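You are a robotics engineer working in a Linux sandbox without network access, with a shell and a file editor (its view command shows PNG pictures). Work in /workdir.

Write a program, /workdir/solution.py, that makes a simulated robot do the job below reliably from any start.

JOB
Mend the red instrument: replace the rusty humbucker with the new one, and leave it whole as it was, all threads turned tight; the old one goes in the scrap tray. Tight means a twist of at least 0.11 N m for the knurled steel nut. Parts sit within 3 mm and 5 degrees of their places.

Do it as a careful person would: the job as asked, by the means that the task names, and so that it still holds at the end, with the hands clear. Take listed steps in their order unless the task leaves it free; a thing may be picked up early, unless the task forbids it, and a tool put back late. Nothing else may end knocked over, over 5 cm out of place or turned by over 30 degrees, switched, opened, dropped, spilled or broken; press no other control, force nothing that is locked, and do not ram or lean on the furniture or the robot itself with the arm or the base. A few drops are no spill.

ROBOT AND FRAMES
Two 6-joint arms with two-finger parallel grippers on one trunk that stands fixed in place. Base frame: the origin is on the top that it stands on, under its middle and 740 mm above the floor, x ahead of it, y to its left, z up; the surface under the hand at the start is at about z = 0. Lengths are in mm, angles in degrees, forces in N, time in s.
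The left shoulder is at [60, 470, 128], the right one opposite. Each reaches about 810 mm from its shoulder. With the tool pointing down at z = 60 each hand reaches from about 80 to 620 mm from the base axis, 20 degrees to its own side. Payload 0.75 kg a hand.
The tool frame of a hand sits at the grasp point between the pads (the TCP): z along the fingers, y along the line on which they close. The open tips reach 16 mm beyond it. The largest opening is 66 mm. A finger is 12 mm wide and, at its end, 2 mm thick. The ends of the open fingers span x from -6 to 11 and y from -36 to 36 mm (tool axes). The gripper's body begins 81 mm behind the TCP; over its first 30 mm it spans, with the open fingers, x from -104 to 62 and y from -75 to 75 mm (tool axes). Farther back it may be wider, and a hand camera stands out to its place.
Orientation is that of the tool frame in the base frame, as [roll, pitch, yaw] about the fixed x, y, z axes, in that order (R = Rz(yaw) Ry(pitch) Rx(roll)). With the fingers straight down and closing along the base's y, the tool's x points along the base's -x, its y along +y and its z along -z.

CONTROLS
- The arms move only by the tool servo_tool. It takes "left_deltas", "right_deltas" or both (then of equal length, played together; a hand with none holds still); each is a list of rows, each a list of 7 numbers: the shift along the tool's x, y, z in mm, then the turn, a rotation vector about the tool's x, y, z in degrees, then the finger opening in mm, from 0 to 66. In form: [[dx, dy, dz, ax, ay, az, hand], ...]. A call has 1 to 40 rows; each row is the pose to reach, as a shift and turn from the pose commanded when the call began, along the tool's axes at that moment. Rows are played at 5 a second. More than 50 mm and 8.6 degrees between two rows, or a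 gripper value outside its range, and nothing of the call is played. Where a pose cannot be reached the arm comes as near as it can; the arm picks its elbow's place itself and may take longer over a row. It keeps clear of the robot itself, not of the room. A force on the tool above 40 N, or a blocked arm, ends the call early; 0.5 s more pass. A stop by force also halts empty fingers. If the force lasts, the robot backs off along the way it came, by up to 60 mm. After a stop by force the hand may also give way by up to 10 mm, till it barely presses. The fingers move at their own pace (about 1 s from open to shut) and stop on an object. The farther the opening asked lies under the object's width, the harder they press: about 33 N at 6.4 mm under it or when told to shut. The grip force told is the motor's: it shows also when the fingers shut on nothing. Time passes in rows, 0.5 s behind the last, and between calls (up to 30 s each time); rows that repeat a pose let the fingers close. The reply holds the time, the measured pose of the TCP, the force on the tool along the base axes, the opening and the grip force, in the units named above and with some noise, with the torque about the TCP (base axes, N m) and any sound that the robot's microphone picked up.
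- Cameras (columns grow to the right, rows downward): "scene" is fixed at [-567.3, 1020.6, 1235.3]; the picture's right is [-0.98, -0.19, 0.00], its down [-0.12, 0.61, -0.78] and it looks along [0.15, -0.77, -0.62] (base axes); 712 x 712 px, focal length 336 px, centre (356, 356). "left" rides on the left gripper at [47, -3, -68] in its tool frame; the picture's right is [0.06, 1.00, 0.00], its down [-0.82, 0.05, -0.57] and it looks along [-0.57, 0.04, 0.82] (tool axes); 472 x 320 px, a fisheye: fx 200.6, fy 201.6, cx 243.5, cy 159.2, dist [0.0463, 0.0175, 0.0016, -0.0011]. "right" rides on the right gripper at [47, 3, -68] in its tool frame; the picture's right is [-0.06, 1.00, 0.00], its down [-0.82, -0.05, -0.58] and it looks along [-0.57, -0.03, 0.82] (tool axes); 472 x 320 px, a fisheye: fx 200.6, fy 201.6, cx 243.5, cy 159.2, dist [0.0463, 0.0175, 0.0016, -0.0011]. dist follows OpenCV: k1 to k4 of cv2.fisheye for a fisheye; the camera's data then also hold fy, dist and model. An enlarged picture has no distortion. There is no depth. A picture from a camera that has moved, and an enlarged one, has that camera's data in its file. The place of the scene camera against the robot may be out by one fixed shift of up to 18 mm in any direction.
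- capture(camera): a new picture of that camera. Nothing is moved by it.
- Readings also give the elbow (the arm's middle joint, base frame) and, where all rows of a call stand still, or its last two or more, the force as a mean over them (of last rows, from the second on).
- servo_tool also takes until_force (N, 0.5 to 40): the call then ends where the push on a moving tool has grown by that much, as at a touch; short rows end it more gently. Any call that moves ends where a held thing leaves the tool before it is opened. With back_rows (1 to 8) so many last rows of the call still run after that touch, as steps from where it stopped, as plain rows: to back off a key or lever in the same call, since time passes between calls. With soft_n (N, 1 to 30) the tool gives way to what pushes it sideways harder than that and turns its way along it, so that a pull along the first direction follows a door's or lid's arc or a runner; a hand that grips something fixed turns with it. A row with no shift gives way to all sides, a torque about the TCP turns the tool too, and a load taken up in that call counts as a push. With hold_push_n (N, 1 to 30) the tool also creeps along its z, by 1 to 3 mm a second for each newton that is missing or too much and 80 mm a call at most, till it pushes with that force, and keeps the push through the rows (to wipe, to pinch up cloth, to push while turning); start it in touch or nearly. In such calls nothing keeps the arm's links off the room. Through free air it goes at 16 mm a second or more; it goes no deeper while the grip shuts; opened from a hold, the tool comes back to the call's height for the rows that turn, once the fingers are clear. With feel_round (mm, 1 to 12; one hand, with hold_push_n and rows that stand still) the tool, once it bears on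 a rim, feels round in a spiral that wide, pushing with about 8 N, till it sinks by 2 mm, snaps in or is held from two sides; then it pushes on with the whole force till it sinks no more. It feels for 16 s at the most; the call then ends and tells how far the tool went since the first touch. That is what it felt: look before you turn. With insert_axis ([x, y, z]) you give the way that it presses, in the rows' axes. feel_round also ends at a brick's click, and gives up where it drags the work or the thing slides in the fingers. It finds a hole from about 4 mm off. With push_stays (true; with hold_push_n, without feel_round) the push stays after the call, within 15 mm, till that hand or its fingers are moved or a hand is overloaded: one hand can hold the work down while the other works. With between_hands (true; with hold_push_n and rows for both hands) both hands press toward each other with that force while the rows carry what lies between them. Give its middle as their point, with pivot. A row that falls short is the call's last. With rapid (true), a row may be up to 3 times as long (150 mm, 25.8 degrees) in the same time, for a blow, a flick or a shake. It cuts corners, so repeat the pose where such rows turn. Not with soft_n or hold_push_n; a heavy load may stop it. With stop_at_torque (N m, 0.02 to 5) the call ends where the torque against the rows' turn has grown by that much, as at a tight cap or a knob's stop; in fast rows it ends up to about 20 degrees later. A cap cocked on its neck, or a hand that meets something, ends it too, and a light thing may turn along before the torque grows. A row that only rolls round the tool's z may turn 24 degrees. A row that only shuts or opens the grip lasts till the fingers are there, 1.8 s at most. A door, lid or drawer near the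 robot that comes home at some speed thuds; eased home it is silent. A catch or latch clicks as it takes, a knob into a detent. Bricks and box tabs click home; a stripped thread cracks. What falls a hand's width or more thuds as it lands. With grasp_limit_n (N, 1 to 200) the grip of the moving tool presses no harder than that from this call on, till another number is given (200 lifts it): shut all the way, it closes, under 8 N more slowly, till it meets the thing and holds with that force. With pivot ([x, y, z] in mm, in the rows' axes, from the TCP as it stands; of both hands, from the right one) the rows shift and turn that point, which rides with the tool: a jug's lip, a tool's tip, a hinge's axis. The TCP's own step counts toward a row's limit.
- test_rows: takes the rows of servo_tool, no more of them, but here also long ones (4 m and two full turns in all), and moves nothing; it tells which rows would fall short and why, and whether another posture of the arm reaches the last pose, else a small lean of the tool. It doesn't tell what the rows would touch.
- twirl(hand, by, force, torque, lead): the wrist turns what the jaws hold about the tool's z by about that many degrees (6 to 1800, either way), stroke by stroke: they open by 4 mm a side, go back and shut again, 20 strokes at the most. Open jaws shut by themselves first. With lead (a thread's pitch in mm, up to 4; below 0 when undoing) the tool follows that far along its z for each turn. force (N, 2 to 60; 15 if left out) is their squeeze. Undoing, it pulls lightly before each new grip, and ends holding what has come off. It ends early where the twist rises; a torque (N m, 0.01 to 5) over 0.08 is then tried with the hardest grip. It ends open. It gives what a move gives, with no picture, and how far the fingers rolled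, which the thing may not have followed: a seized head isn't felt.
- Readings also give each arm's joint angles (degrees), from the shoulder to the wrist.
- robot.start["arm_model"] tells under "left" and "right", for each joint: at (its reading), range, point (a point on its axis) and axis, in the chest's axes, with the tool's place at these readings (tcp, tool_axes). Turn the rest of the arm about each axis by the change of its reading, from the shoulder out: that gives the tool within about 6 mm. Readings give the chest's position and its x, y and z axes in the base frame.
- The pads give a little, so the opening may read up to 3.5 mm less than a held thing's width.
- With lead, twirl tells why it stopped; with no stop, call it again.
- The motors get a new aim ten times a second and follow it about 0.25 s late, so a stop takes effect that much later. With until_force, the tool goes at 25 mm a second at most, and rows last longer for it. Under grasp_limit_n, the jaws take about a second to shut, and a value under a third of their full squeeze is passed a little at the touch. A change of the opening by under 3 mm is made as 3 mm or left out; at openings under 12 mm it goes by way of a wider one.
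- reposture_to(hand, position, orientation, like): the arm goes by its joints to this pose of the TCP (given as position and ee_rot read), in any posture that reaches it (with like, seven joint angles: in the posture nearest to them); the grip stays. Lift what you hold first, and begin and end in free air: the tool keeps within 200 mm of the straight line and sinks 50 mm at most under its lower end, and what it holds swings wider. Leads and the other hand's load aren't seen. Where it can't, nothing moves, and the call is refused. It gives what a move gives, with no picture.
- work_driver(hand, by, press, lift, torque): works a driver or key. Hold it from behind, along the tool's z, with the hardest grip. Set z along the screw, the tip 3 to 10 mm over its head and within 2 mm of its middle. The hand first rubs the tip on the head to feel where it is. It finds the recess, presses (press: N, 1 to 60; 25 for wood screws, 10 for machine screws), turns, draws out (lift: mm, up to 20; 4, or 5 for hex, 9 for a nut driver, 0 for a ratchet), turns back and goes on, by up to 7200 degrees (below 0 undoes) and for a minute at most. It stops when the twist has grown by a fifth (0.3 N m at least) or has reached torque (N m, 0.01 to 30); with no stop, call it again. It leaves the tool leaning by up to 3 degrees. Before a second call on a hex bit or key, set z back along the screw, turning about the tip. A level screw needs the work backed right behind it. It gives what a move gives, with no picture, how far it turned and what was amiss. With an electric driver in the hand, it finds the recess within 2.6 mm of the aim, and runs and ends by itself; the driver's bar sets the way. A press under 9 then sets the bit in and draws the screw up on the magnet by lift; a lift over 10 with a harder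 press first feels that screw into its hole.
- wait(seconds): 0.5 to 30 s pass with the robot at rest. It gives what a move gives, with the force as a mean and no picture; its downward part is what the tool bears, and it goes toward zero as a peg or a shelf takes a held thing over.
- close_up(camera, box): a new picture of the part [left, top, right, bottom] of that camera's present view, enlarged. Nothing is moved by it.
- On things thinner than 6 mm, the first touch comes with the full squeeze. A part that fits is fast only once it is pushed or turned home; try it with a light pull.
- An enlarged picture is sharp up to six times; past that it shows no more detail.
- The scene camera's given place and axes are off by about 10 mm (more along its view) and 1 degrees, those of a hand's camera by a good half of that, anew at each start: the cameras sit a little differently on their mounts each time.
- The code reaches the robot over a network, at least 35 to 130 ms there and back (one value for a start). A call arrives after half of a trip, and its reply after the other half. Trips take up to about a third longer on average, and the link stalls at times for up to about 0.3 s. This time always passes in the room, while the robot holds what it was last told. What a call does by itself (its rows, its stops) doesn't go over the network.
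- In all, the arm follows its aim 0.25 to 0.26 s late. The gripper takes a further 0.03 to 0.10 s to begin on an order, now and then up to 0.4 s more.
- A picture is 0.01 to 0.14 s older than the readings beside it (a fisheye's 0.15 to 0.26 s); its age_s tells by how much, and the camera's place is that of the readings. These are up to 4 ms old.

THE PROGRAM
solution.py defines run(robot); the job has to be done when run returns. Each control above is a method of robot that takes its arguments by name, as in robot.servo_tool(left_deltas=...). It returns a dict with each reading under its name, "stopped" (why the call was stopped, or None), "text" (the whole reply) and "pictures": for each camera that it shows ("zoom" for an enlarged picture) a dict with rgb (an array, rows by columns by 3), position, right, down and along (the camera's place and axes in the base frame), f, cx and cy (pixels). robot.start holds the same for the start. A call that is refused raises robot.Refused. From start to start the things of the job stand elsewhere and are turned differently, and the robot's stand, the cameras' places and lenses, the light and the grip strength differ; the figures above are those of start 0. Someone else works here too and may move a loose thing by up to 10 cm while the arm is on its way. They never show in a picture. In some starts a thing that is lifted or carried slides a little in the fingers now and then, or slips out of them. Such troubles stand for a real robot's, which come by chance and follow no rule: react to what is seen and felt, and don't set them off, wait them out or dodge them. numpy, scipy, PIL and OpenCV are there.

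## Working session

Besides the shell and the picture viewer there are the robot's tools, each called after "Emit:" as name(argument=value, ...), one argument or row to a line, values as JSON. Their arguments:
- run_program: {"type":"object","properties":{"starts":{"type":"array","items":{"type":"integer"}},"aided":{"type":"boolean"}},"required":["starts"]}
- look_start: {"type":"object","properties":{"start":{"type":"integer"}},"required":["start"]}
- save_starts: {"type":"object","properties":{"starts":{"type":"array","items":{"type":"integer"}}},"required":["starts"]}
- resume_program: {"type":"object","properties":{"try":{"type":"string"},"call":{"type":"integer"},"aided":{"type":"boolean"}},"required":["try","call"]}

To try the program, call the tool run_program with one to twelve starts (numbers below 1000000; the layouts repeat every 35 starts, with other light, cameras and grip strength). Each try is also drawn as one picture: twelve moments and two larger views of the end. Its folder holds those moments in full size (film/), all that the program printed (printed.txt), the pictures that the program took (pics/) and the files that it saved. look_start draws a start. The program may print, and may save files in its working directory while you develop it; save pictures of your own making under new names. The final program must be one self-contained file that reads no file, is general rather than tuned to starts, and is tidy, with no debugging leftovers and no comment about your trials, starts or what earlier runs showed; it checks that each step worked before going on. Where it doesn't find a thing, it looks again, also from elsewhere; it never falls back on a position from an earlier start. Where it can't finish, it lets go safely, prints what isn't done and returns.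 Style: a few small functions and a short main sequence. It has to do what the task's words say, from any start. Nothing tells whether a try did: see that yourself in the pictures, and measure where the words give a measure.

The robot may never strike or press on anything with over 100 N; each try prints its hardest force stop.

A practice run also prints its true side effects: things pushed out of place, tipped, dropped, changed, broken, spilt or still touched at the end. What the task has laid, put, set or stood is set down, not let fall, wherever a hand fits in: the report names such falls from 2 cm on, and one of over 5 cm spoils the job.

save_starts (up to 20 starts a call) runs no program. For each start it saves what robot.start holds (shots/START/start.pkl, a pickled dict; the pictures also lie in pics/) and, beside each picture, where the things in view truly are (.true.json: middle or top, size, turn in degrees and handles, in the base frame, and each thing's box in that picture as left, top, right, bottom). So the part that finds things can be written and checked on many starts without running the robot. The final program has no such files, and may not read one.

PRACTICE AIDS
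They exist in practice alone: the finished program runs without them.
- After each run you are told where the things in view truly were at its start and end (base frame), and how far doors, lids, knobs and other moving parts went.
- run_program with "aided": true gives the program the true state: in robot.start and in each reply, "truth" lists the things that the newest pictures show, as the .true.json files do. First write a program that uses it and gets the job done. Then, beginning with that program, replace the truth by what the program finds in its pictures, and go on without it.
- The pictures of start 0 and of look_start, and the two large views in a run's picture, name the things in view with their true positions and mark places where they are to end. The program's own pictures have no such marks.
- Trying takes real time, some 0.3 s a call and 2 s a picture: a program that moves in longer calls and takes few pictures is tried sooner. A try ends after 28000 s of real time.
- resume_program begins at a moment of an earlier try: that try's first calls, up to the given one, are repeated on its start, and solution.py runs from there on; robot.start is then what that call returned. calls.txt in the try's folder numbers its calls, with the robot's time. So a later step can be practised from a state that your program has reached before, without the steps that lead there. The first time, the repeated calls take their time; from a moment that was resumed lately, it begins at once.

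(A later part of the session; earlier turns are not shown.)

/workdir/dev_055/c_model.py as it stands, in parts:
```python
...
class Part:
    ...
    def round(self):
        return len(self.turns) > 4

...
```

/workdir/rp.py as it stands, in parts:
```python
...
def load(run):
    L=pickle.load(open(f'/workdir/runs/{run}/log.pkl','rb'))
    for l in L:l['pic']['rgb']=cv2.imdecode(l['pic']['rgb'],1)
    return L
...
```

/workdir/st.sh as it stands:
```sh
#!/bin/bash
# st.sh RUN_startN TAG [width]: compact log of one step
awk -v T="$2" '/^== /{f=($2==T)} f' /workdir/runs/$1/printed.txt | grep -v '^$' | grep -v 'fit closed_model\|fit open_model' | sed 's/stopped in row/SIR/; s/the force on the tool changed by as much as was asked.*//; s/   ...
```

```bash
cd /workdir && cat dev/c_model.py dev/d_find.py
```

```text
# ---------------------------------------------------------------- shapes of the instrument and its parts
# The instrument's frame has its origin on the bench under the humbucker, x toward
# the thumb rest and y toward the neck pocket. A loose part's origin is under its middle.

BODY_TOP, PLATE_TOP, BUSH_TOP, KNOB_SEAT, SHAFT_TOP = 50.0, 52.0, 61.0, 62.0, 73.2
PLATE = at_height([
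    (94.0, -25.0), (94.9, -21.0), (94.4, -9.2), (91.9, 12.4), (89.5, 24.1), (87.2, 27.5), (80.0, 31.0),
    (66.7, 34.9), (55.1, 37.3), (45.3, 37.9), (-13.9, 38.1), (-37.5, 40.2), (-44.5, 44.1), (-52.8, 60.0),
    (-60.9, 86.4), (-66.9, 101.0), (-71.1, 105.1), (-80.9, 105.5), (-96.4, 102.8), (-107.6, 99.2),
    (-111.8, 95.2), (-117.2, 80.4), (-122.8, 59.4), (-126.3, 44.0), (-127.4, 34.3), (-127.4, 14.5),
    (-126.6, -15.0), (-125.6, -30.8), (-124.0, -36.5), (-119.5, -40.4), (-110.2, -43.7), (-100.4, -45.4),
    (-88.6, -45.8), (15.9, -46.2), (55.4, -45.6), (67.1, -44.5), (78.2, -40.0), (88.9, -31.2)], PLATE_TOP)
BODY = at_height([
    (-75, 139), (-104, 122), (-122, 94), (-131, 38), (-130, -44), (-145, -94), (-150, -150), (-144, -186),
    (-122, -230), (-102, -244), (54, -244), (100, -220), (131, -190), (138, -130), (130, -14), (120, 14),
    (96, 34), (14, 50), (9, 99), (-31, 108)], BODY_TOP)
POSTS = np.array([(-89.0, 78.0), (-96.0, 28.0), (-100.0, -20.0)])
SHAFTS = [circle((*post, SHAFT_TOP), 5, 8)[0] for post in POSTS]
FITTINGS = [rectangle(*sides, 66, trim=0)[0] for sides in (
    (-43, -23, -274, -228), (-127, -85, -77, -57), (85, 132, -112, -92),         # clamps
    (-40, 40, -178, -138), (-44, 44, -120, -74))]                                # bridge and its pickup
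TRAY_WALLS = [apply(spin(z=turn), box((62, 65), (-65, 65), (30,))[[0, 2, 3, 1]]) for turn in (0, 90, 180, 270)]
CAVITY = rectangle(-43.35, 43.35, -19.6, 19.4, BODY_TOP)
PICKUP_SEAT = shift(z=36)
PICKUP_RIM = rectangle(-34.8, 34.8, -18.8, 18.8, trim=5)
POLE_PITCH = 10.19
POLES = [circle((POLE_PITCH * (k - 2.5), y, 26.64), 2.56, 12) for k in range(6) for y in (-9.19, 9.19)]
POLES = [np.concatenate(part) for part in zip(*POLES)]
PICKUP_CASE = box((-35, 35), (-19, 19), (0, 26))
EARS = [box((35 * end, 43 * end), (-6, 6), (0, 12)) for end in (-1, 1)]
PICKUP_HULL = np.concatenate([PICKUP_CASE, *EARS])
NUT_HULL = lathed([(8.22, 0), (8.56, 0.34), (8.56, 7.66), (8.22, 8)])
KNOB_HULL = lathed([(10.35, 0), (10.13, 14.5), (8, 15.9), (5.5, 17), (3, 17.7)])
KNURL = np.concatenate([circle((0, 0, z), 10.15, 60)[0] for z in (2, 5, 8, 11)])
PLATE_RIM = polyline(PLATE, 2.0)
WINDOW = rectangle(-36.1, 36.1, -20.05, 20.05, PLATE_TOP, trim=4)
REST_FOOT = rectangle(61.3, 71, -29, 24, PLATE_TOP, trim=4)


def plate_edges(eye):
    """The plate's rim, where the thumb rest does not hide it, and the foot of the thumb rest."""
    return [(*in_sight(PLATE_RIM, eye, box((59, 73), (-30, 25), (52, 67))), cream_tone),
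            (*facing(REST_FOOT, eye), shade_tone)]


def plate_model(eye, view):
    return plate_edges(eye) + [(*circle((*post, PLATE_TOP), 5.23, 24), shade_tone) for post in POSTS]


def body_model(eye, view):
    """Bridge pickup, bridge and neck pocket."""
    return [(*rectangle(-34.1, 34.5, -115.4, -78.2, 60.3), silver_tone),
            (*rectangle(-39.9, 39.6, -177.5, -138.2, 53.3), silver_tone),
            (*polyline(at_height([(-30.1, 100), (-30.1, 46.6), (10, 46.6)], BODY_TOP), 2, False, 2), on_red_tone)]


def posts_model(eye, view):
    return [(*circle((*POSTS[2], BUSH_TOP), 2.95, 16), shade_tone),
            *[(*circle((*post, SHAFT_TOP), 2, 16), any_tone) for post in POSTS[:2]]]


def closed_model(eye, view):
    return body_model(eye, view) + plate_edges(eye) + [(*facing(WINDOW, eye), shade_tone)]


def open_model(eye, view):
    return body_model(eye, view) + posts_model(eye, view) + [(*CAVITY, any_tone)]


def pickup_model(eye, pole_tone, colour):
    """The poles and the far rim, or, where these are turned away, the outlines of the case and its brass ears."""
    if unit(eye - (0, 0, 26))[2] < 0.25:
        return [(*silhouette(PICKUP_CASE, eye, 2.2), lambda inside, _: colour(inside)),
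                *[(*in_sight(silhouette(ear, eye), eye, PICKUP_CASE), yellow_tone) for ear in EARS]]
    X, along = prism(PICKUP_RIM, 0, 25.9, eye)
    return [(*POLES, pole_tone), (X[X[:, 2] > 0], along[X[:, 2] > 0], any_tone)]


def new_model(eye, view):
    return pickup_model(eye, light_tone, blackish)


def rusty_model(eye, view):
    return pickup_model(eye, shade_tone, brownish)


def nut_model(eye, view):
    face = (0, 0, 8 * (eye[2] > 4))
    bore = circle(face, 5.0) if abs(unit(eye - face)[2]) > 0.2 else circle(face, 5.0, 0)
    return [(*silhouette(NUT_HULL, eye), shade_tone), (*bore, any_tone), (*facing(circle(face, 8.22, 48), eye), any_tone)]


def knob_model(eye, view):
    """The outline and the near rim; from the side also the knurl, and from below the bore."""
    sight = unit(eye - (0, 0, 9))
    rims = [rim for rim, shown in (((10.13, 14.5), sight[2] > -0.3), ((10.3, 12.4), abs(sight[2]) < 0.6),
                                   ((10.35, 0), sight[2] < -0.15)) if shown]
    knurl = KNURL[(KNURL[:, :2] @ sight[:2] > 7) & (abs(sight[2]) < 0.5)]
    return [(*silhouette(KNOB_HULL, eye), any_tone), (knurl, 0 * knurl + (0, 0, 1), any_tone),
            (*circle((0, 0, 0), 3.5, 36 * (sight[2] < -0.25)), any_tone),
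            *[(*facing(circle((0, 0, z), radius, 60), eye), any_tone) for radius, z in rims]]


def tray_model(eye, view):
    X, along = prism(rectangle(-65, 65, -65, 65, spacing=3, trim=12), 0, 30, eye)
    return [(X, along, yellow_tone)]


@dataclass(eq=False)
class Part:
    """A loose part: how it looks, how it is held, and where it was seen last."""
    name: str
    model: object                   # its edges, for fitting
    hull: np.ndarray                # points that enclose it
    likeness: object                # how much each place of a map looks like it
    turns: tuple                    # the turns about the upright that leave it looking the same
    tilts: tuple = ()               # how it may lie after a fall: (tilt, so many ways round)
    width: float = 0.0              # the opening that reads when it is held
    grasp: np.ndarray = None        # the tool's pose on it
    slide: float = 0.0              # how far along it the fingers may also take it
    other_grasps: tuple = ()        # for when it has fallen over
    share: float = 0.6              # so much of its outline must be seen
    slack: float = 4.5              # so far above its seat it may seem to be when it is in
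    seat: np.ndarray = None         # its place on the instrument
    pose: np.ndarray = None
    leads: tuple = ()               # the poses that earlier searches took it to have

    @property
    def round(self):
        return len(self.turns) > 4

    @property
    def top(self):
        return self.hull[:, 2].max()

    @property
    def middle(self):
        return (self.hull.min(0) + self.hull.max(0)) / 2

    @property
    def footprint(self):
        points = self.hull[:, :2].astype(np.float32)
        return cv2.convexHull(points)[:, 0] if np.ptp(self.hull[:, 2]) else points

    def span(self, grasp):
        """The opening that reads when it is held by this grasp."""
        return self.top - 0.6 if self.other_grasps and abs(grasp[2, 1]) > 0.7 else self.width

    def laid(self, M, place):
        """Its pose, turned as M is, with its middle over the place and its lowest point at that height."""
        low = np.r_[apply(M, self.middle)[:2], apply(M, self.hull)[:, 2].min()]
        return shift(*(place - low)) @ M

    def turned_over(self, M):
        return M @ nudge(np.r_[0, 0, 0, 180, 0, 0], self.middle)

    def distance(self, A, B):
        """How far apart two of its poses lie on the map."""
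        return norm((apply(A, self.middle) - apply(B, self.middle))[:2])

    def fit(self, view, M, sigma, reach):
        """Its match near M in a view; a row of poles may have been matched one off."""
        best = fit([view], self.model, M, apply(M, self.middle), sigma, reach)
        for x in (POLE_PITCH, -POLE_PITCH) if self.slide else ():
            while 0.4 < best.share < 0.9:
                M = best.pose @ shift(x=x)
                other = fit([view], self.model, M, apply(M, self.middle), (1, 1, 2, 2, 2, 1), 12)
                if other.share < best.share + 0.03:
                    break
                best = other
        return best

    def outline(self):
        """The outline of its top, as it lies."""
        points = apply(self.pose, self.hull)
        return at_height(cv2.convexHull(points[:, :2].astype(np.float32))[:, 0], points[:, 2].max())


ANY_TURN = tuple(range(-180, 180, 30))
NEW = Part("new humbucker", new_model, PICKUP_HULL, black_spot, (0, 180), ((25, 8), (90, 4), (180, 1)),
           37.4, down((0, 0, 17.5 + TIP)), 24,
           [shift(z=13) @ spin(x=roll) @ down((0, 0, depth + TIP)) for roll, depth in ((90, 8), (179, 4.5))])
RUSTY = replace(NEW, name="rusty humbucker", model=rusty_model, likeness=brownish)
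NUT = Part("nut", nut_model, NUT_HULL, small_spot, ANY_TURN, ((25, 8), (90, 16)), 16.0, down((0, 0, 2 + TIP)), share=0.5, slack=2.2)
KNOB = Part("knob", knob_model, KNOB_HULL, small_spot, ANY_TURN, ((25, 8), (90, 24), (180, 1)), 20.0, down((0, 0, 4 + TIP)))
TRAY = Part("scrap tray", tray_model, box((-65, 65), (-65, 65), (0, 30)), yellowish, (0, 90, 180, 270))
THUMB_REST = shift(65.5, 4, 56.5) @ spin(x=-30) @ down((0, 0, TIP), -90)
COVER = Part("scratch plate", plate_model, PLATE, creamy, (0,), ((12, 8),), 11.2, THUMB_REST)


# ---------------------------------------------------------------- finding things on the bench

CELL = 2.0                          # of the map of the bench within the arms' reach
GRID = np.stack(np.meshgrid(np.arange(0, 680, CELL), np.arange(-600, 600, CELL), indexing="ij"), -1)


def cells(points):
    return np.round((np.asarray(points)[..., :2] - GRID[0, 0]) / CELL).astype(np.int32)[..., ::-1]


def at(chart, points):
    """What a map holds at these points."""
    return chart[tuple(np.clip(cells(points)[..., ::-1], 0, np.array(chart.shape) - 1).T)]


def covered(outlines):
    """The map's cells that lie inside of these outlines."""
    mask = np.zeros(GRID.shape[:2], np.uint8)
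    for outline in outlines:
        cv2.fillPoly(mask, [cells(outline)], 1)
    return mask > 0


def relief(height):
    return np.dstack([GRID, np.broadcast_to(height, GRID.shape[:2])])


def top_view(views, height):
    """The pictures as one map, with what they show taken to lie at this height; black where unseen."""
    X = relief(height)
    rgb = np.zeros(X.shape, np.float32)
    for view in views:
        rgb = np.where(rgb.any(-1, keepdims=True), rgb, view.colours(X))
    return rgb


def likely_places(rgb, part, allowed, count):
    """Where, and how turned, the part's footprint stands out most from its surroundings."""
    seen = rgb.any(-1).astype(np.float32)
    half = int(norm(part.footprint, axis=1).max() / CELL) + 8
    likeness = part.likeness(rgb).astype(np.float32) * seen
    yaws = [0] if part.round else np.arange(0, 360 / len(part.turns), 10)
    scores = []
    for yaw in yaws:
        inside = np.zeros((2 * half + 1,) * 2, np.float32)
        outline = apply(spin(z=yaw), at_height(part.footprint, 0))[:, 1::-1] / CELL + half
        cv2.fillPoly(inside, [np.round(16 * outline).astype(np.int32)], 1, shift=4)
        ring = cv2.dilate(inside, np.ones((11, 11))) - cv2.dilate(inside, np.ones((3, 3)))
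        (a, shown), (b, around) = [[cv2.filter2D(m, -1, k / k.sum(), borderType=cv2.BORDER_CONSTANT)
                                    for m in (likeness, seen)] for k in (inside, ring)]
        scores.append((a / (shown + 0.01) - b / (around + 0.01)) * ramp(shown, 0.4, 0.9) * (around > 0.3))
    best, score = np.argmax(scores, 0), np.max(scores, 0) * allowed
    for _ in range(count):
        cell = np.unravel_index(score.argmax(), score.shape)
        if score[cell] < 0.05:
            return
        yield shift(*GRID[cell]) @ spin(z=yaws[best[cell]])
        score[norm(GRID - GRID[cell], axis=-1) < 0.7 * half * CELL] = 0


def lookouts(hand, near):
    """Poses from which the hand's camera sees the bench round a point, then farther off."""
    side = 1 if hand.side == "left" else -1
    for dx, dy, lean in ((0, 0, 15), (0, 20, -32), (70, -40, 25), (0, -130, 0), (0, 130, -10),
                         (0, -130, -32), (90, 130, 25)):
        x, y = np.clip(near[0], 250, 310) + dx, side * np.clip(side * near[1] + dy, 80, 420)
        lookout = down((x, y, 200)) @ spin(y=-lean)
        if hand.solve(hand.reading_for(lookout), margin=12) is not None:
            yield lookout


def clearance(points, obstacles):
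    """How far the points stay from upright obstacles, each given by the outline of its top."""
    room = np.inf
    for outline in obstacles:
        polygon = outline[:, :2].astype(np.float32)
        for x, y, _ in points[points[:, 2] < outline[0, 2] + 1]:
            room = min(room, -cv2.pointPolygonTest(polygon, (x, y), True))
    return room


def postures(part, M, floor):
    """The ways that a part may have come to rest near M: upright, aslant, on its side, upside down."""
    tilts = [way for tilt, count in part.tilts if part.pose is not None for way in circle(0, tilt, count)[0]]
    place = np.r_[apply(M, part.middle)[:2], floor]
    ways = [part.laid(spin(z=heading(M)) @ spin(*tilt), place) for tilt in [(0, 0, 0), *tilts]]
    return ways + around(ways[0], 14)


def lean_of(M):
    """The turn that would point the tool straight down."""
    return swing(M[:3, 2], (0, 0, -1))


def headroom(M, gap):
    """How far the tool could sink from pose M before its fingers or its body come too near to the bench."""
    shape = hand_shape(gap)
    return (apply(M, shape)[:, 2] - np.interp(TIP - shape[:, 2], (0, 80), (1.5, 9))).min()


def grasps(part, floor):
    """Ways to take a part as it lies: (awkwardness, its pose as turned, the tool's pose)."""
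    pinch = np.array([0, 0, TIP - 3])
    slides = np.unique(np.linspace(-part.slide, part.slide, 5))
    rolls = (0, 11, -11, 22, -22) if part.slide else (0,)
    for (rank, grasp), turn, slide, pitch, roll in product(enumerate([part.grasp, *part.other_grasps]), part.turns,
                                                           slides, range(-180, 180, 15), rolls):
        lying = part.pose @ spin(z=turn)
        goal = lying @ shift(x=slide) @ grasp @ nudge(np.r_[0, 0, 0, roll, 0, 0], pinch)
        goal = goal @ nudge(np.r_[0, 0, 0, 0, pitch, 0], pinch)
        lean = norm(lean_of(goal))
        if lean < 52 and (lift := max(0, floor - headroom(goal, part.width + 12))) < 7:
            cost = rank + (abs(slide) + abs(pitch)) / 12 + abs(roll) / 4 + lean / 40 + abs(wrap(heading(goal))) / 200
            yield cost, lying, shift(z=lift) @ goal


def righted(part, grasp):
    """The posture nearest to upright in which the part can be set down with this grasp."""
    lean = lean_of(grasp)
    for most in range(60, 0, -5):
        posture = part.laid(spin(*unit(lean) * max(0, norm(lean) - most)), np.zeros(3))
        if headroom(posture @ grasp, part.span(grasp) + 11) > -1:
            break
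    return posture
```

```bash
cd /workdir && ./st.sh 057_start136 undo2 170 | head -50; cat dev/z_debug.py
```

```text
== undo2 call 315
 l rise [290.8 112. 136. ] miss [ 0.1 0.2 -0.5] [ 0. -0.1 0. ] gap 27.0 c316 
 l travel [300. 260. 220.] miss [ 2.8 -0.5 -2.5] [ 0.4 0.5 -0. ] gap 27.0 c317 
 l travel [300. 260. 220.] miss [ 1.5 -0.5 -0.9] [ 0.1 0.1 -0. ] gap 27.0 c318 
 r travel [ 250. -395. 200.] miss [ 2.1 1.4 -2.5] [-0.4 0.3 0.4] gap 66.0 c319 
 > tune right sag [ 0.16 -0.24 -0.43 -0.14 -0.12 -0.17] friction [0.18 0.62 0.4 0.12 0.26 0.14]
 r travel [ 250. -395. 200.] miss [-0.4 0.1 1. ] [ 0.2 0. -0.1] gap 66.0 c325 
 > fix True [ 3.27 -6.17 -1.05 -3.73 0.16 2.45]
 > free_spot [ 212. -364. 0. -50. 0.]
 r travel [265.1 -85. 136. ] miss [ 2.7 -0.6 5.4] [ 0.6 0. -0.1] gap 27.9 c331 
 > tune right sag [ 0.1 -0.92 -0.44 0.03 -0.16 -0.05] friction [0.1 0.7 0.43 0.13 0.26 0.16]
 r travel [265.1 -85. 116. ] miss [ 0.9 -0.1 0.3] [-0.1 0. -0.2] gap 27.9 c337 
 > fix True [ 3.61 -5.72 -2.75 -2.8 -1.53 3.34]
 r travel [265.1 -85. 88. ] miss [ 1.1 -1.1 1.4] [-0.3 0.1 -0.2] gap 27.9 c340 
 > fix True [ 3.3 -5.85 -2.74 -2.71 -1.43 3.53]
 r feel [265.1 -85. 72. ] miss [ 0.3 -1.1 0.5] [-0.2 0. 0. ] gap 27.9 c343 
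 r home_in [265.1 -85. 72. ] miss [-0.8 -1.1 -1.5] [-0.2 0.1 0.1] gap 27.9 c344 
 r home_in [265.2 -85.1 72. ] miss [-0.6 -1.3 -0.4] [-0.3 0.2 -0. ] gap 27.9 c345 
 r home_in [265.1 -85. 72. ] miss [-0.2 -0.4 -0.7] [-0.1 -0. 0. ] gap 27.9 c346 
 r grip at [264.8 -85.2 72.5] j6 -64.0 F [-2.5, -3.7, -1.3] Tz 0.0 gap 27.9 c347 
 r roll at [264.7 -84.4 72.7] j6 -164.7 F [-1.6, -4.1, -0.2] Tz -0.03 gap 27.9 c348 
 r grip at [264.5 -84.3 72.7] j6 -164.8 F [-2.6, -4.0, -0.1] Tz -0.03 gap 16.1 c349 
 r roll at [264.9 -84.4 73.2] j6 164.5 F [0.7, -0.3, 1.2] Tz -0.02 gap 15.8 c350 
 r grip at [265.2 -84.4 73.2] j6 164.7 F [0.5, -2.9, -0.6] Tz -0.03 gap 27.9 c351 
 r roll at [264.7 -83.5 73.9] j6 -164.6 F [0.1, -0.1, 0.7] Tz 0.0 gap 27.9 c352 
 r home_in [265.1 -85. 72.1] miss [ 0.1 -1.2 -0.2] [-0.2 0.2 0.2] gap 27.9 c353 
 r home_in [265.1 -85. 72.1] miss [ 0.6 -0.3 -0.1] [-0. 0. 0.1] gap 27.9 c354 
 r grip at [264.7 -84.8 72.2] j6 -164.7 F [0.2, 1.0, -0.8] Tz -0.02 gap 16.1 c355 
 r roll at [265. -84.6 72.7] j6 164.4 F [-0.8, -1.9, -2.2] Tz 0.0 gap 15.8 c356 
 r grip at [264.4 -84.4 72.7] j6 164.4 F [-1.7, -2.0, -1.7] Tz -0.02 gap 27.9 c357 
 r roll at [264.4 -84.3 73. ] j6 -164.7 F [0.6, 0.7, -0.2] Tz 0.01 gap 27.9 c358 
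 r grip at [264.7 -84.2 73. ] j6 -164.9 F [0.8, 1.5, 0.3] Tz 0.02 gap 15.8 c359 
 r roll at [265.1 -84.3 73.6] j6 164.3 F [0.3, -0.3, -2.9] Tz -0.01 gap 15.8 c360 
 r grip at [264.6 -84.1 73.6] j6 164.2 F [-1.0, -1.7, -1.3] Tz -0.03 gap 27.9 c361 
 r roll at [264.1 -84.2 73.9] j6 -164.8 F [0.1, 0.7, -0.2] Tz -0.01 gap 27.9 c362 
 r home_in [265.1 -85. 72.1] miss [ 0.4 -0.3 0.9] [-0.1 0.1 0.3] gap 27.9 c363 
 r grip at [264.6 -84.8 71.2] j6 -164.7 F [1.7, 2.5, 0.0] Tz 0.0 gap 16.1 c364 
 r roll at [264.9 -84.6 71.7] j6 164.7 F [1.3, 1.2, 0.4] Tz -0.01 gap 15.8 c365 
 r grip at [265.1 -84.7 71.7] j6 164.7 F [-0.2, 0.7, -0.2] Tz -0.03 gap 27.9 c366 
 r roll at [264.4 -84.8 71.9] j6 -164.6 F [-0.7, -1.7, -0.4] Tz 0.01 gap 27.9 c367 
 r grip at [264.7 -84.9 71.9] j6 -164.9 F [-1.7, -2.7, -0.5] Tz -0.03 gap 16.1 c368 
 r roll at [264.9 -84.8 72.6] j6 164.2 F [-0.7, -1.2, -1.9] Tz 0.02 gap 16.1 c369 
 r grip at [265.1 -84.9 72.7] j6 164.3 F [0.3, -0.1, -0.3] Tz -0.01 gap 27.9 c370 
 r roll at [264.8 -84.3 73. ] j6 -164.6 F [2.2, 2.0, -0.4] Tz 0.03 gap 27.9 c371 
 r grip at [264.7 -84.4 72.9] j6 -164.8 F [0.8, 0.3, -0.3] Tz 0.0 gap 16.4 c372 
 r roll at [265. -84.7 73.6] j6 164.4 F [-1.1, -2.5, -1.1] Tz -0.01 gap 16.1 c373 
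 r grip at [264.9 -85. 73.7] j6 164.3 F [-1.7, -3.7, -1.5] Tz -0.02 gap 28.2 c374 
 r roll at [264.9 -84.3 74.1] j6 -164.7 F [0.1, 0.7, 0.4] Tz -0.07 gap 28.2 c375 
 r home_in [264.6 -84.9 72.1] miss [0.2 0.2 0.7] [ 0. -0. 0.2] gap 28.2 c376 
 r grip at [264.5 -85.3 71.3] j6 -164.9 F [0.8, 0.2, 0.7] Tz -0.05 gap 16.4 c377 


# ---------------------------------------------------------------- DEV ONLY
import pickle, base64, types, copy
np.set_printoptions(precision=2, suppress=True, linewidth=200)
LOG, MOVES = [], []
_fit, _move, _look = fit, Arm.move, Hand.picture
def fit(views, model, M, pivot, sigma, reach, **k):
    out = _fit(views, model, M, pivot, sigma, reach, **k)
    d = out[0] @ inv(M); pv = np.asarray(pivot, float)
    if not QUIET[0] or out.evidence > 2.5: print(f'   fit {getattr(model, "__name__", "?")} #{[getattr(v, "id", -1) for v in views]} share {out[1]:.2f} ev {out.evidence:.1f} d', apply(d, pv) - pv, rotvec(d))
    for v in views:
        if hasattr(v, 'id') and v.id < len(LOG):
            LOG[v.id]['fits'].append(dict(name=getattr(model, '__name__', '?'), M0=M, M=out[0], share=out[1], ev=out.evidence, camera=v.camera, pivot=pv, sigma=sigma, reach=reach, hidden=LOG[v.id]['fits'][0]['hidden'] if LOG[v.id]['fits'] else np.packbits(v.hidden),
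                                          edges=[] if QUIET[0] and out.evidence < 1.5 else [apply(out[0], e[0]).astype(np.float32) for e in model(apply(inv(out[0]), v.camera[:3, 3]), v)]))
    return out
def move(self, goal, *a, **k):
    import sys
    out = _move(self, goal, *a, **k); m = offset(self.pose, goal)
    print(f'  {self.side[0]} {sys._getframe(1).f_code.co_name} {goal[:3, 3].round(1)} miss {m[:3].round(1)} {m[3:].round(1)} gap {self.gap} c{CALLS[0]}', TEXT[0])
    return out
TEXT, QUIET = [''], [0]
_search = Bench.search
def search(*a):
    QUIET[0] = 1
    try: return _search(*a)
    finally: QUIET[0] = 0
Bench.search = search
DROP, RNG, DROPS = [None, 0], [None], {}
def look(self, *a, **k):
    v = _look(self, *a, **k); v.id = len(LOG)
    LOG.append(dict(side=self.side, pic=dict(v.lens, rgb=cv2.imencode('.png' if not QUIET[0] else '.jpg', v.lens['rgb'], [cv2.IMWRITE_JPEG_QUALITY, 95, cv2.IMWRITE_JPEG_SAMPLING_FACTOR, cv2.IMWRITE_JPEG_SAMPLING_FACTOR_444])[1]), camera=v.camera, read=self.read, pose=self.pose, eye=self.eye, gap=self.gap, fits=[], tag=TAG[0], truth=LAST[0].get('truth'), joints=self.joints, call=CALLS[0]))
    return v
_rows = Arm.play
def rows(self, *a, **k):
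    import sys
    who = sys._getframe(1).f_code.co_name
    if self.part and DROP[0] is not None and who == 'move' and set(k) <= {'opening'} and sys._getframe(3).f_code.co_name in ('travel', 'rise', 'take'):
        aims, here = a[0], self.aim
        for n, M in enumerate(aims):
            DROP[0] -= norm(offset(here, M)[:3]); here = M
            if DROP[0] < 0:
                DROP[0] = None if not DROP[1] else RNG[0].uniform(20, 300); DROP[1] = max(DROP[1] - 1, 0)
                rr = self.rows(aims[:n + 1]); key = list(rr)[0]
                if norm(rr[key][0][:3]) > 45: DROP[0] = 0; break
                for r in rr[key][max(n - 1, 0):]: r[6] = min(self.gap + 6, 66)
                self.call(self.robot.servo_tool, **rr); self.aim = aims[n]
                print('DROPPED', self.part.name, 'at', self.pose[:3, 3].round(), 'c', CALLS[0])
                _rows(self, [self.aim] * 2) if self.gap > self.part.width + 4 else 0; return _rows(self, [self.aim] * 2, 0)
    out = _rows(self, *a, **k); TEXT[0] = extra(out)[:150]
    MOVES.append(dict(side=self.side, aim=self.aim, read=self.read, q=self.solve(self.read), qa=self.solve(self.aim), F=out[self.side + '_ft_force'], T=out[self.side + '_wrist_torque'], by=who, tag=TAG[0], text=extra(out)))
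    if who not in ('move', 'tune'):
        print(f'  {self.side[0]} {who} at {self.pose[:3, 3].round(1)} j6 {self.joints[5]} F {out[self.side + "_ft_force"]} Tz {out[self.side + "_wrist_torque"][2]} gap {self.gap} c{CALLS[0]}', TEXT[0])
    return out
Arm.move, Hand.picture, Arm.play = move, look, rows
def traced(owner, name, show=lambda a, out: ''):
    f = getattr(owner, name) if owner else globals()[name]
    def g(*a, **k):
        out = f(*a, **k); print(f' > {name}', show(a, out)); return out
    setattr(owner, name, g) if owner else globals().__setitem__(name, g)
def brief(M): return None if M is None else np.r_[M[:3, 3], heading(M), norm(swing(M[:3, 2], (0, 0, 1)))].round(1)
traced(Arm, 'tune', lambda a, o: f'{a[0].side} sag {a[0].sag} friction {a[0].friction}')
traced(Hand, 'fix', lambda a, o: f'{o} {a[0].error}')
traced(Bench, 'search', lambda a, o: f'{a[2].name} {brief(a[2].pose)} mid {apply(a[2].pose, a[2].middle).round()} true {truth({"nut": "knurled steel nut", "knob": "dome knob"}.get(a[2].name, a[2].name), a[2].pose[:3, 3])}')
traced(Bench, 'free_spot', lambda a, o: brief(o))
traced(Bench, 'choose_grasp', lambda a, o: f'{brief(a[2].pose)} {offset(a[2].grasp, o[0])} {o[1]}')
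traced(Bench, 'check_seated', lambda a, o: f'{a[2].name} {offset(a[2].seat, a[2].pose)}')
traced(Hand, 'see_held', lambda a, o: f'{o} {offset(inv(a[0].part.grasp), a[0].held)}')
traced(None, 'screw_down', lambda a, o: f'{o:.3f}')
TAG, CALLS, LAST, CHECK = [''], [0], [{}], {}
def tag(t): TAG[0] = t; print('==', t, 'call', CALLS[0])
def extra(reply):
    return ' | '.join(l for l in reply['text'].split('\n') if not l.startswith(("stops so far", 'left_', 'right_', 'chest', 'time_s', 'left joints', 'right joints')))
def truth(name, near=None):
    T = LAST[0].get('truth') or []; T = T['things'] if isinstance(T, dict) else T
    T = [t for t in T if t['name'] == name and 'centre' in t]
    if near is not None: T = sorted(T, key=lambda t: norm(np.array(t['centre'][:2]) - near[:2]))[:1]
    return [(t['centre'], t['yaw'], t['tilt'], t['foot_top_z']) for t in T]
class Spy:
    def __init__(s, robot): s.__dict__['r'] = robot
    def __getattr__(s, n):
        f = getattr(s.r, n)
        if n in ('start', 'Refused'): return f
        def g(**k):
            CALLS[0] += 1
            LAST[0] = f(**k)
            return LAST[0]
        return g
class P(pickle.Pickler):
    def persistent_id(s, o):
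        if isinstance(o, Spy): return 'robot'
        if isinstance(o, np.ndarray) and o.ndim == 3 and o.shape[2] == 3 and o.shape[0] > 100: return ('im',) + o.shape
        if isinstance(o, type) and globals().get(o.__name__) is o: return ('g', o.__name__)
        if isinstance(o, types.FunctionType) and globals().get(o.__name__) is o: return ('g', o.__name__)
def freeze(o):
    import io; b = io.BytesIO(); P(b).dump(o); return b.getvalue()
def thaw(b, robot):
    import io
    class U(pickle.Unpickler):
        def persistent_load(s, p):
            return robot if p == 'robot' else globals()[p[1]] if p[0] == 'g' else np.zeros(p[1:], np.uint8)
    return U(io.BytesIO(b)).load()
RESUME, STOP, SEED = None, (), 0
def steps():
    names = 'find supplies pull0 pull1 undo0 undo1 undo2 lift scrap new refit nut0 nut1 nut2 knob0 knob1 clear'.split()
    return [(n, *s[1:]) for n, s in zip(names, STEPS)]
def t_new(bench):
    hand = bench.right; rest(bench.left)
    spot = bench.free_spot(hand, 62, NEW.grasp)
    def deliver():
        hand.travel(shift(z=39) @ bench.new.seat @ inv(hand.held)); bench.set_down(hand, spot)
    bench.handle(hand, bench.new, deliver)
def run(robot):
    robot = Spy(robot)
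    try:
        if RESUME:
            name, CALLS[0], blob = RESUME
            job = thaw(base64.b64decode(blob), robot)
            todo = steps()[[s[0] for s in steps()].index(name):]
        else:
            job, todo = Bench(robot), steps()
        for name, step, *args in todo:
            tag(name)
            CHECK[name] = (CALLS[0], freeze(job))
            if name in STOP: break
            if RNG[0] is None: RNG[0] = np.random.default_rng(int(abs(robot.start['pictures']['left']['rgb'].sum() if 'left' in robot.start.get('pictures', {}) else CALLS[0])) + SEED)
            DROP[:] = [None, 0]
            if name in DROPS and RNG[0].uniform() < DROPS[name][0]: DROP[:] = [RNG[0].uniform(*DROPS[name][1:3]), DROPS[name][3]]
            carry_out(job, step, *args)
        print('FINISHED')
    except Failed as e:
        import traceback; print('FAILED', TAG[0], e, '||', extra(LAST[0])[:300], [f.name for f in traceback.extract_tb(e.__traceback__)])
    except Exception:
        import traceback; print('FAILED CRASH', TAG[0], traceback.format_exc())
    finally:
        pickle.dump(LOG, open('log.pkl', 'wb'))
        pickle.dump(MOVES, open('moves.pkl', 'wb'))
        pickle.dump(CHECK, open('check.pkl', 'wb'))
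        print('. ' * 5 + '\n' * 3000)
```

```bash
cd /workdir && ./st.sh 057_start136 undo2 270 | sed -n 50,110p; ./st.sh 057_start136 undo1 200 | tail -20
```

```text
 r grip at [264.5 -85.3 71.3] j6 -164.9 F [0.8, 0.2, 0.7] Tz -0.05 gap 16.4 c377 
 r roll at [264.2 -85.6 72.3] j6 164.5 F [-2.7, -2.3, 0.6] Tz -0.04 gap 16.4 c378 
 r feel [264.2 -85.6 81.3] miss [-0.1 -0.4 0.4] [ 0.1 -0.1 0.2] gap 16.4 c379 
 r feel [264.3 -85.2 102.9] miss [0.3 0.5 0.5] [ 0. -0.1 0. ] gap 16.4 c380 
 r roll at [263.1 -86.3 103. ] j6 -63.8 F [-1.4, -3.3, -3.0] Tz -0.03 gap 16.4 c381 
 fit nut_model #[72] share 0.92 ev 4.4 d [0.78 0.1 2.35] [0.25 0.72 1.21]
 > see_held True [-0.44 0.03 -2.33 -0.28 0.7 -1.35]
 r rise [263.4 -86.2 136. ] miss [0.3 0.3 0.4] [ 0.3 -0.2 -0.1] gap 16.4 c383 
 r travel [ 211.6 -363.5 136. ] miss [ 1.2 -0.5 -2.7] [-0.5 0.7 -0.2] gap 16.4 c384 
 r travel [ 211.6 -363.5 45.7] miss [ 0.5 -0.7 0.6] [-0.2 -0.1 0.1] gap 16.4 c385 
Trying again: the right hand fell short of its goal
 r rise [ 212.2 -363.4 136. ] miss [ 0.1 0.1 -1.7] [-0.3 0.7 0.2] gap 16.4 c388 
 r travel [ 211.6 -363.5 45.7] miss [-0.7 -0. -0.5] [ 0.2 -0. 0.1] gap 16.4 c389 
Trying again: the right hand fell short of its goal
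 r rise [ 211.8 -363.9 136. ] miss [ 0.1 0.1 -2.3] [-0.3 0.2 -0.1] gap 16.4 c392 
 r travel [ 211.6 -363.5 45.7] miss [0.4 0.1 0.8] [0.2 0. 0.2] gap 16.4 c393 
Trying again: the right hand fell short of its goal
 r rise [ 211.1 -364.2 136. ] miss [ 1.2 -0.4 -3.9] [-0.5 0.5 0.2] gap 16.4 c396 
 r travel [ 211.6 -363.5 45.7] miss [0.6 0.3 0.7] [ 0.3 -0.3 0.3] gap 16.4 c397 
Trying again: the right hand fell short of its goal
 r rise [ 210.5 -364. 136. ] miss [ 0.1 0.3 -0.8] [-0. 0.2 -0.2] gap 16.4 c400 
 r travel [ 211.6 -363.5 45.7] miss [0.2 0.6 2.6] [ 0.1 -0.1 -0.2] gap 16.4 c401 
Trying again: the right hand fell short of its goal
 r rise [ 211.9 -363.6 136. ] miss [ 0.8 0.1 -1.5] [-0.4 0.3 0.2] gap 16.4 c404 
 r travel [ 211.6 -363.5 45.7] miss [0.5 0.9 3. ] [ 0.2 -0. 0.1] gap 16.4 c405 
Trying again: the right hand fell short of its goal
Beginning the step again: the right hand does not get hold of the nut
 r rise [ 211.6 -363.7 136. ] miss [-1.2 0.5 -2. ] [-0.4 0.2 -0. ] gap 16.4 c408 
 r travel [ 250. -395. 200.] miss [ 0.1 -0.7 -0.5] [-0.3 0.2 -0.1] gap 16.4 c409 
 > tune right sag [-0.04 -0.05 -0.63 -0.08 -0.02 -0.16] friction [0.18 0.62 0.5 0.12 0.23 0.14]
 r travel [ 250. -395. 200.] miss [-1.1 -1. -0.2] [ 0. -0.1 0.2] gap 16.4 c415 
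 > fix True [ 3.36 -5.38 -1.8 -3.65 0.18 2.51]
 > free_spot [ 204. -376. 0. -50. 0.]
 r travel [ 203.6 -375.5 136. ] miss [-0.5 0.6 0.4] [-0. 0. 0.2] gap 16.4 c419 
 r travel [ 203.6 -375.5 45.7] miss [-0.1 -0.6 1.7] [ 0.2 -0.1 0.4] gap 16.4 c420 
Trying again: the right hand fell short of its goal
 r rise [ 204.5 -375.2 136. ] miss [ 0.1 0.7 -3.1] [-0.2 0.5 0.3] gap 16.4 c423 
 r travel [ 203.6 -375.5 45.7] miss [ 0.2 -0.3 0.4] [ 0.4 -0.5 0.3] gap 16.4 c424 
Trying again: the right hand fell short of its goal
 r rise [ 203.6 -375. 136. ] miss [ 0.8 -0.1 -0.6] [-0.1 0.3 0.4] gap 16.4 c427 
 r travel [ 203.6 -375.5 45.7] miss [1.1 1.3 1.6] [ 0. -0.4 0.1] gap 16.4 c428 
Trying again: the right hand fell short of its goal
 r rise [ 203.2 -375.7 136. ] miss [-1.3 -0.5 -1.7] [-0.2 0.2 -0. ] gap 16.4 c431 
 r travel [ 203.6 -375.5 45.7] miss [-1. -0.1 0.5] [ 0.3 -0. 0.2] gap 16.4 c432 
Trying again: the right hand fell short of its goal
 r rise [ 203.7 -376. 136. ] miss [ 0.6 0. -1.6] [-0.2 0.3 0.3] gap 16.4 c435 
 r travel [ 203.6 -375.5 45.7] miss [0.7 1. 1.3] [ 0.3 -0.2 0.2] gap 16.4 c436 
Trying again: the right hand fell short of its goal
 r rise [ 203.2 -376.8 136. ] miss [-0.4 -0.5 -0.9] [-0.1 0.2 -0. ] gap 16.4 c439 
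 r travel [ 203.6 -375.5 45.7] miss [0.1 0.5 0.8] [ 0. -0.1 0.3] gap 16.4 c440 
Trying again: the right hand fell short of its goal
Beginning the step again: the right hand does not get hold of the nut
 r rise [ 203.9 -375.7 136. ] miss [-0.1 -0.3 -1.7] [-0.1 0.2 0.4] gap 16.4 c443 
 r travel [ 250. -395. 200.] miss [ 0.3 -0.4 -1.4] [-0.2 0.3 0.1] gap 16.4 c444 
 r travel [ 250. -395. 200.] miss [-1. -0. 1.4] [ 0.2 -0.3 0.2] gap 16.4 c445 
 > fix True [ 2.23 -5.67 -0.61 -3.83 0.11 2.39]
 > free_spot [ 204. -376. 0. -50. 0.]
 r travel [ 203.6 -375.5 136. ] miss [0. 1.3 1.9] [ 0.4 -0.4 0.1] gap 16.4 c449 
 r travel [ 203.6 -375.5 45.7] miss [1.1 0.3 1.7] [ 0.4 -0.3 -0.1] gap 16.4 c450 
Trying again: the right hand fell short of its goal
 r rise [ 203.7 -375.9 136. ] miss [-1.2 0.1 -1.6] [-0.4 0.5 -0. ] gap 16.4 c453 
 l roll at [268.6 -36.4 73.3] j6 164.6 F [1.6, -2.6, 0.5] Tz 0.02 gap 16.1 c289 
 l grip at [269. -36.4 73.3] j6 165.1 F [0.9, -3.1, 0.9] Tz -0.01 gap 27.9 c290 
 l roll at [269.6 -37. 74.6] j6 -164.6 F [1.1, -2.1, -0.3] Tz 0.01 gap 27.9 c291 
 l home_in [269. -36.9 72.1] miss [-0.6 0.4 0.5] [0.2 0.4 0.1] gap 27.9 c292 
 l grip at [269.3 -37.5 71.6] j6 -165.1 F [0.9, -3.1, -0.2] Tz 0.0 gap 16.4 c293 
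 l roll at [268.9 -38. 71.9] j6 164.9 F [1.5, -3.6, 0.4] Tz -0.03 gap 15.8 c294 
 l feel [268.9 -38. 80.9] miss [ 0.1 0.2 -0.8] [-0.1 -0.1 -0.3] gap 15.8 c295 
 l feel [268.8 -38.2 103.7] miss [-0.7 0.2 0.8] [-0.2 0.1 -0. ] gap 15.8 c296 
 l roll at [268.9 -38.1 103.7] j6 64.9 F [-1.3, 4.5, -1.8] Tz 0.0 gap 15.8 c297 
 fit nut_model #[64] share 0.95 ev 4.7 d [ 2.39 -0.04 2.56] [-0.04 0.25 0.09]
 > see_held True [-2.26 0.13 -2.17 -0.01 0.3 -0.14]
 l rise [269. -38.2 136. ] miss [-0.4 0. -1.3] [0.4 0.2 0.1] gap 15.8 c299 
 l travel [291.7 111.9 136. ] miss [-0.3 -0.3 -4.1] [ 0.3 0.4 -0.4] gap 15.8 c300 
 > tune left sag [ 0.03 -1. -0.35 0.11 -0.11 0.13] friction [0.09 0.73 0.46 0.2 0.18 0.14]
 l travel [291.7 111.9 45.8] miss [0.1 0.2 0.3] [ 0. -0. -0.1] gap 15.8 c306 
 l feel [291.7 111.9 -4.2] miss [ 1. -1.2 -20.1] [-0.3 -0.2 -0.2] gap 15.8 c308 SIR 11 (left hand): 
 l feel [291.7 111.9 -4.2] miss [ 0.8 -0.9 -20.1] [-0.2 -0.1 -0.2] gap 15.8 c310 SIR 3 (left hand): 
 l feel [291.7 111.9 -4.2] miss [ 0.7 -0.8 -20.1] [-0.1 -0.1 -0.3] gap 15.8 c312 SIR 4 (left hand): 
 l grip at [290.9 112.6 15.9] j6 53.8 F [0.7, -1.2, -0.7] Tz -0.03 gap 27.0 c313 
 l release [290.8 112.6 55.9] miss [-0.3 0.7 0.5] [0.2 0.1 0. ] gap 27.0 c314 
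```

```bash
cd /workdir && python3 - <<'E'
import pickle, numpy as np
M=pickle.load(open('runs/057_start136/moves.pkl','rb'))
for m in M:
    if 'out of reach' in m['text']:
        print(m['by'], m['aim'][:3,3].round(1), m['read'][:3,3].round(1), m['q'].round(1), m['qa'], m['text'][:400]); break
E
sed -n 384,388p runs/057_start136/calls.txt | cut -c1-400
```

```text
384 555.2 s servo_tool
385 557.6 s servo_tool
386 560.6 s servo_tool
387 561.4 s reposture_to
388 564.2 s servo_tool
```

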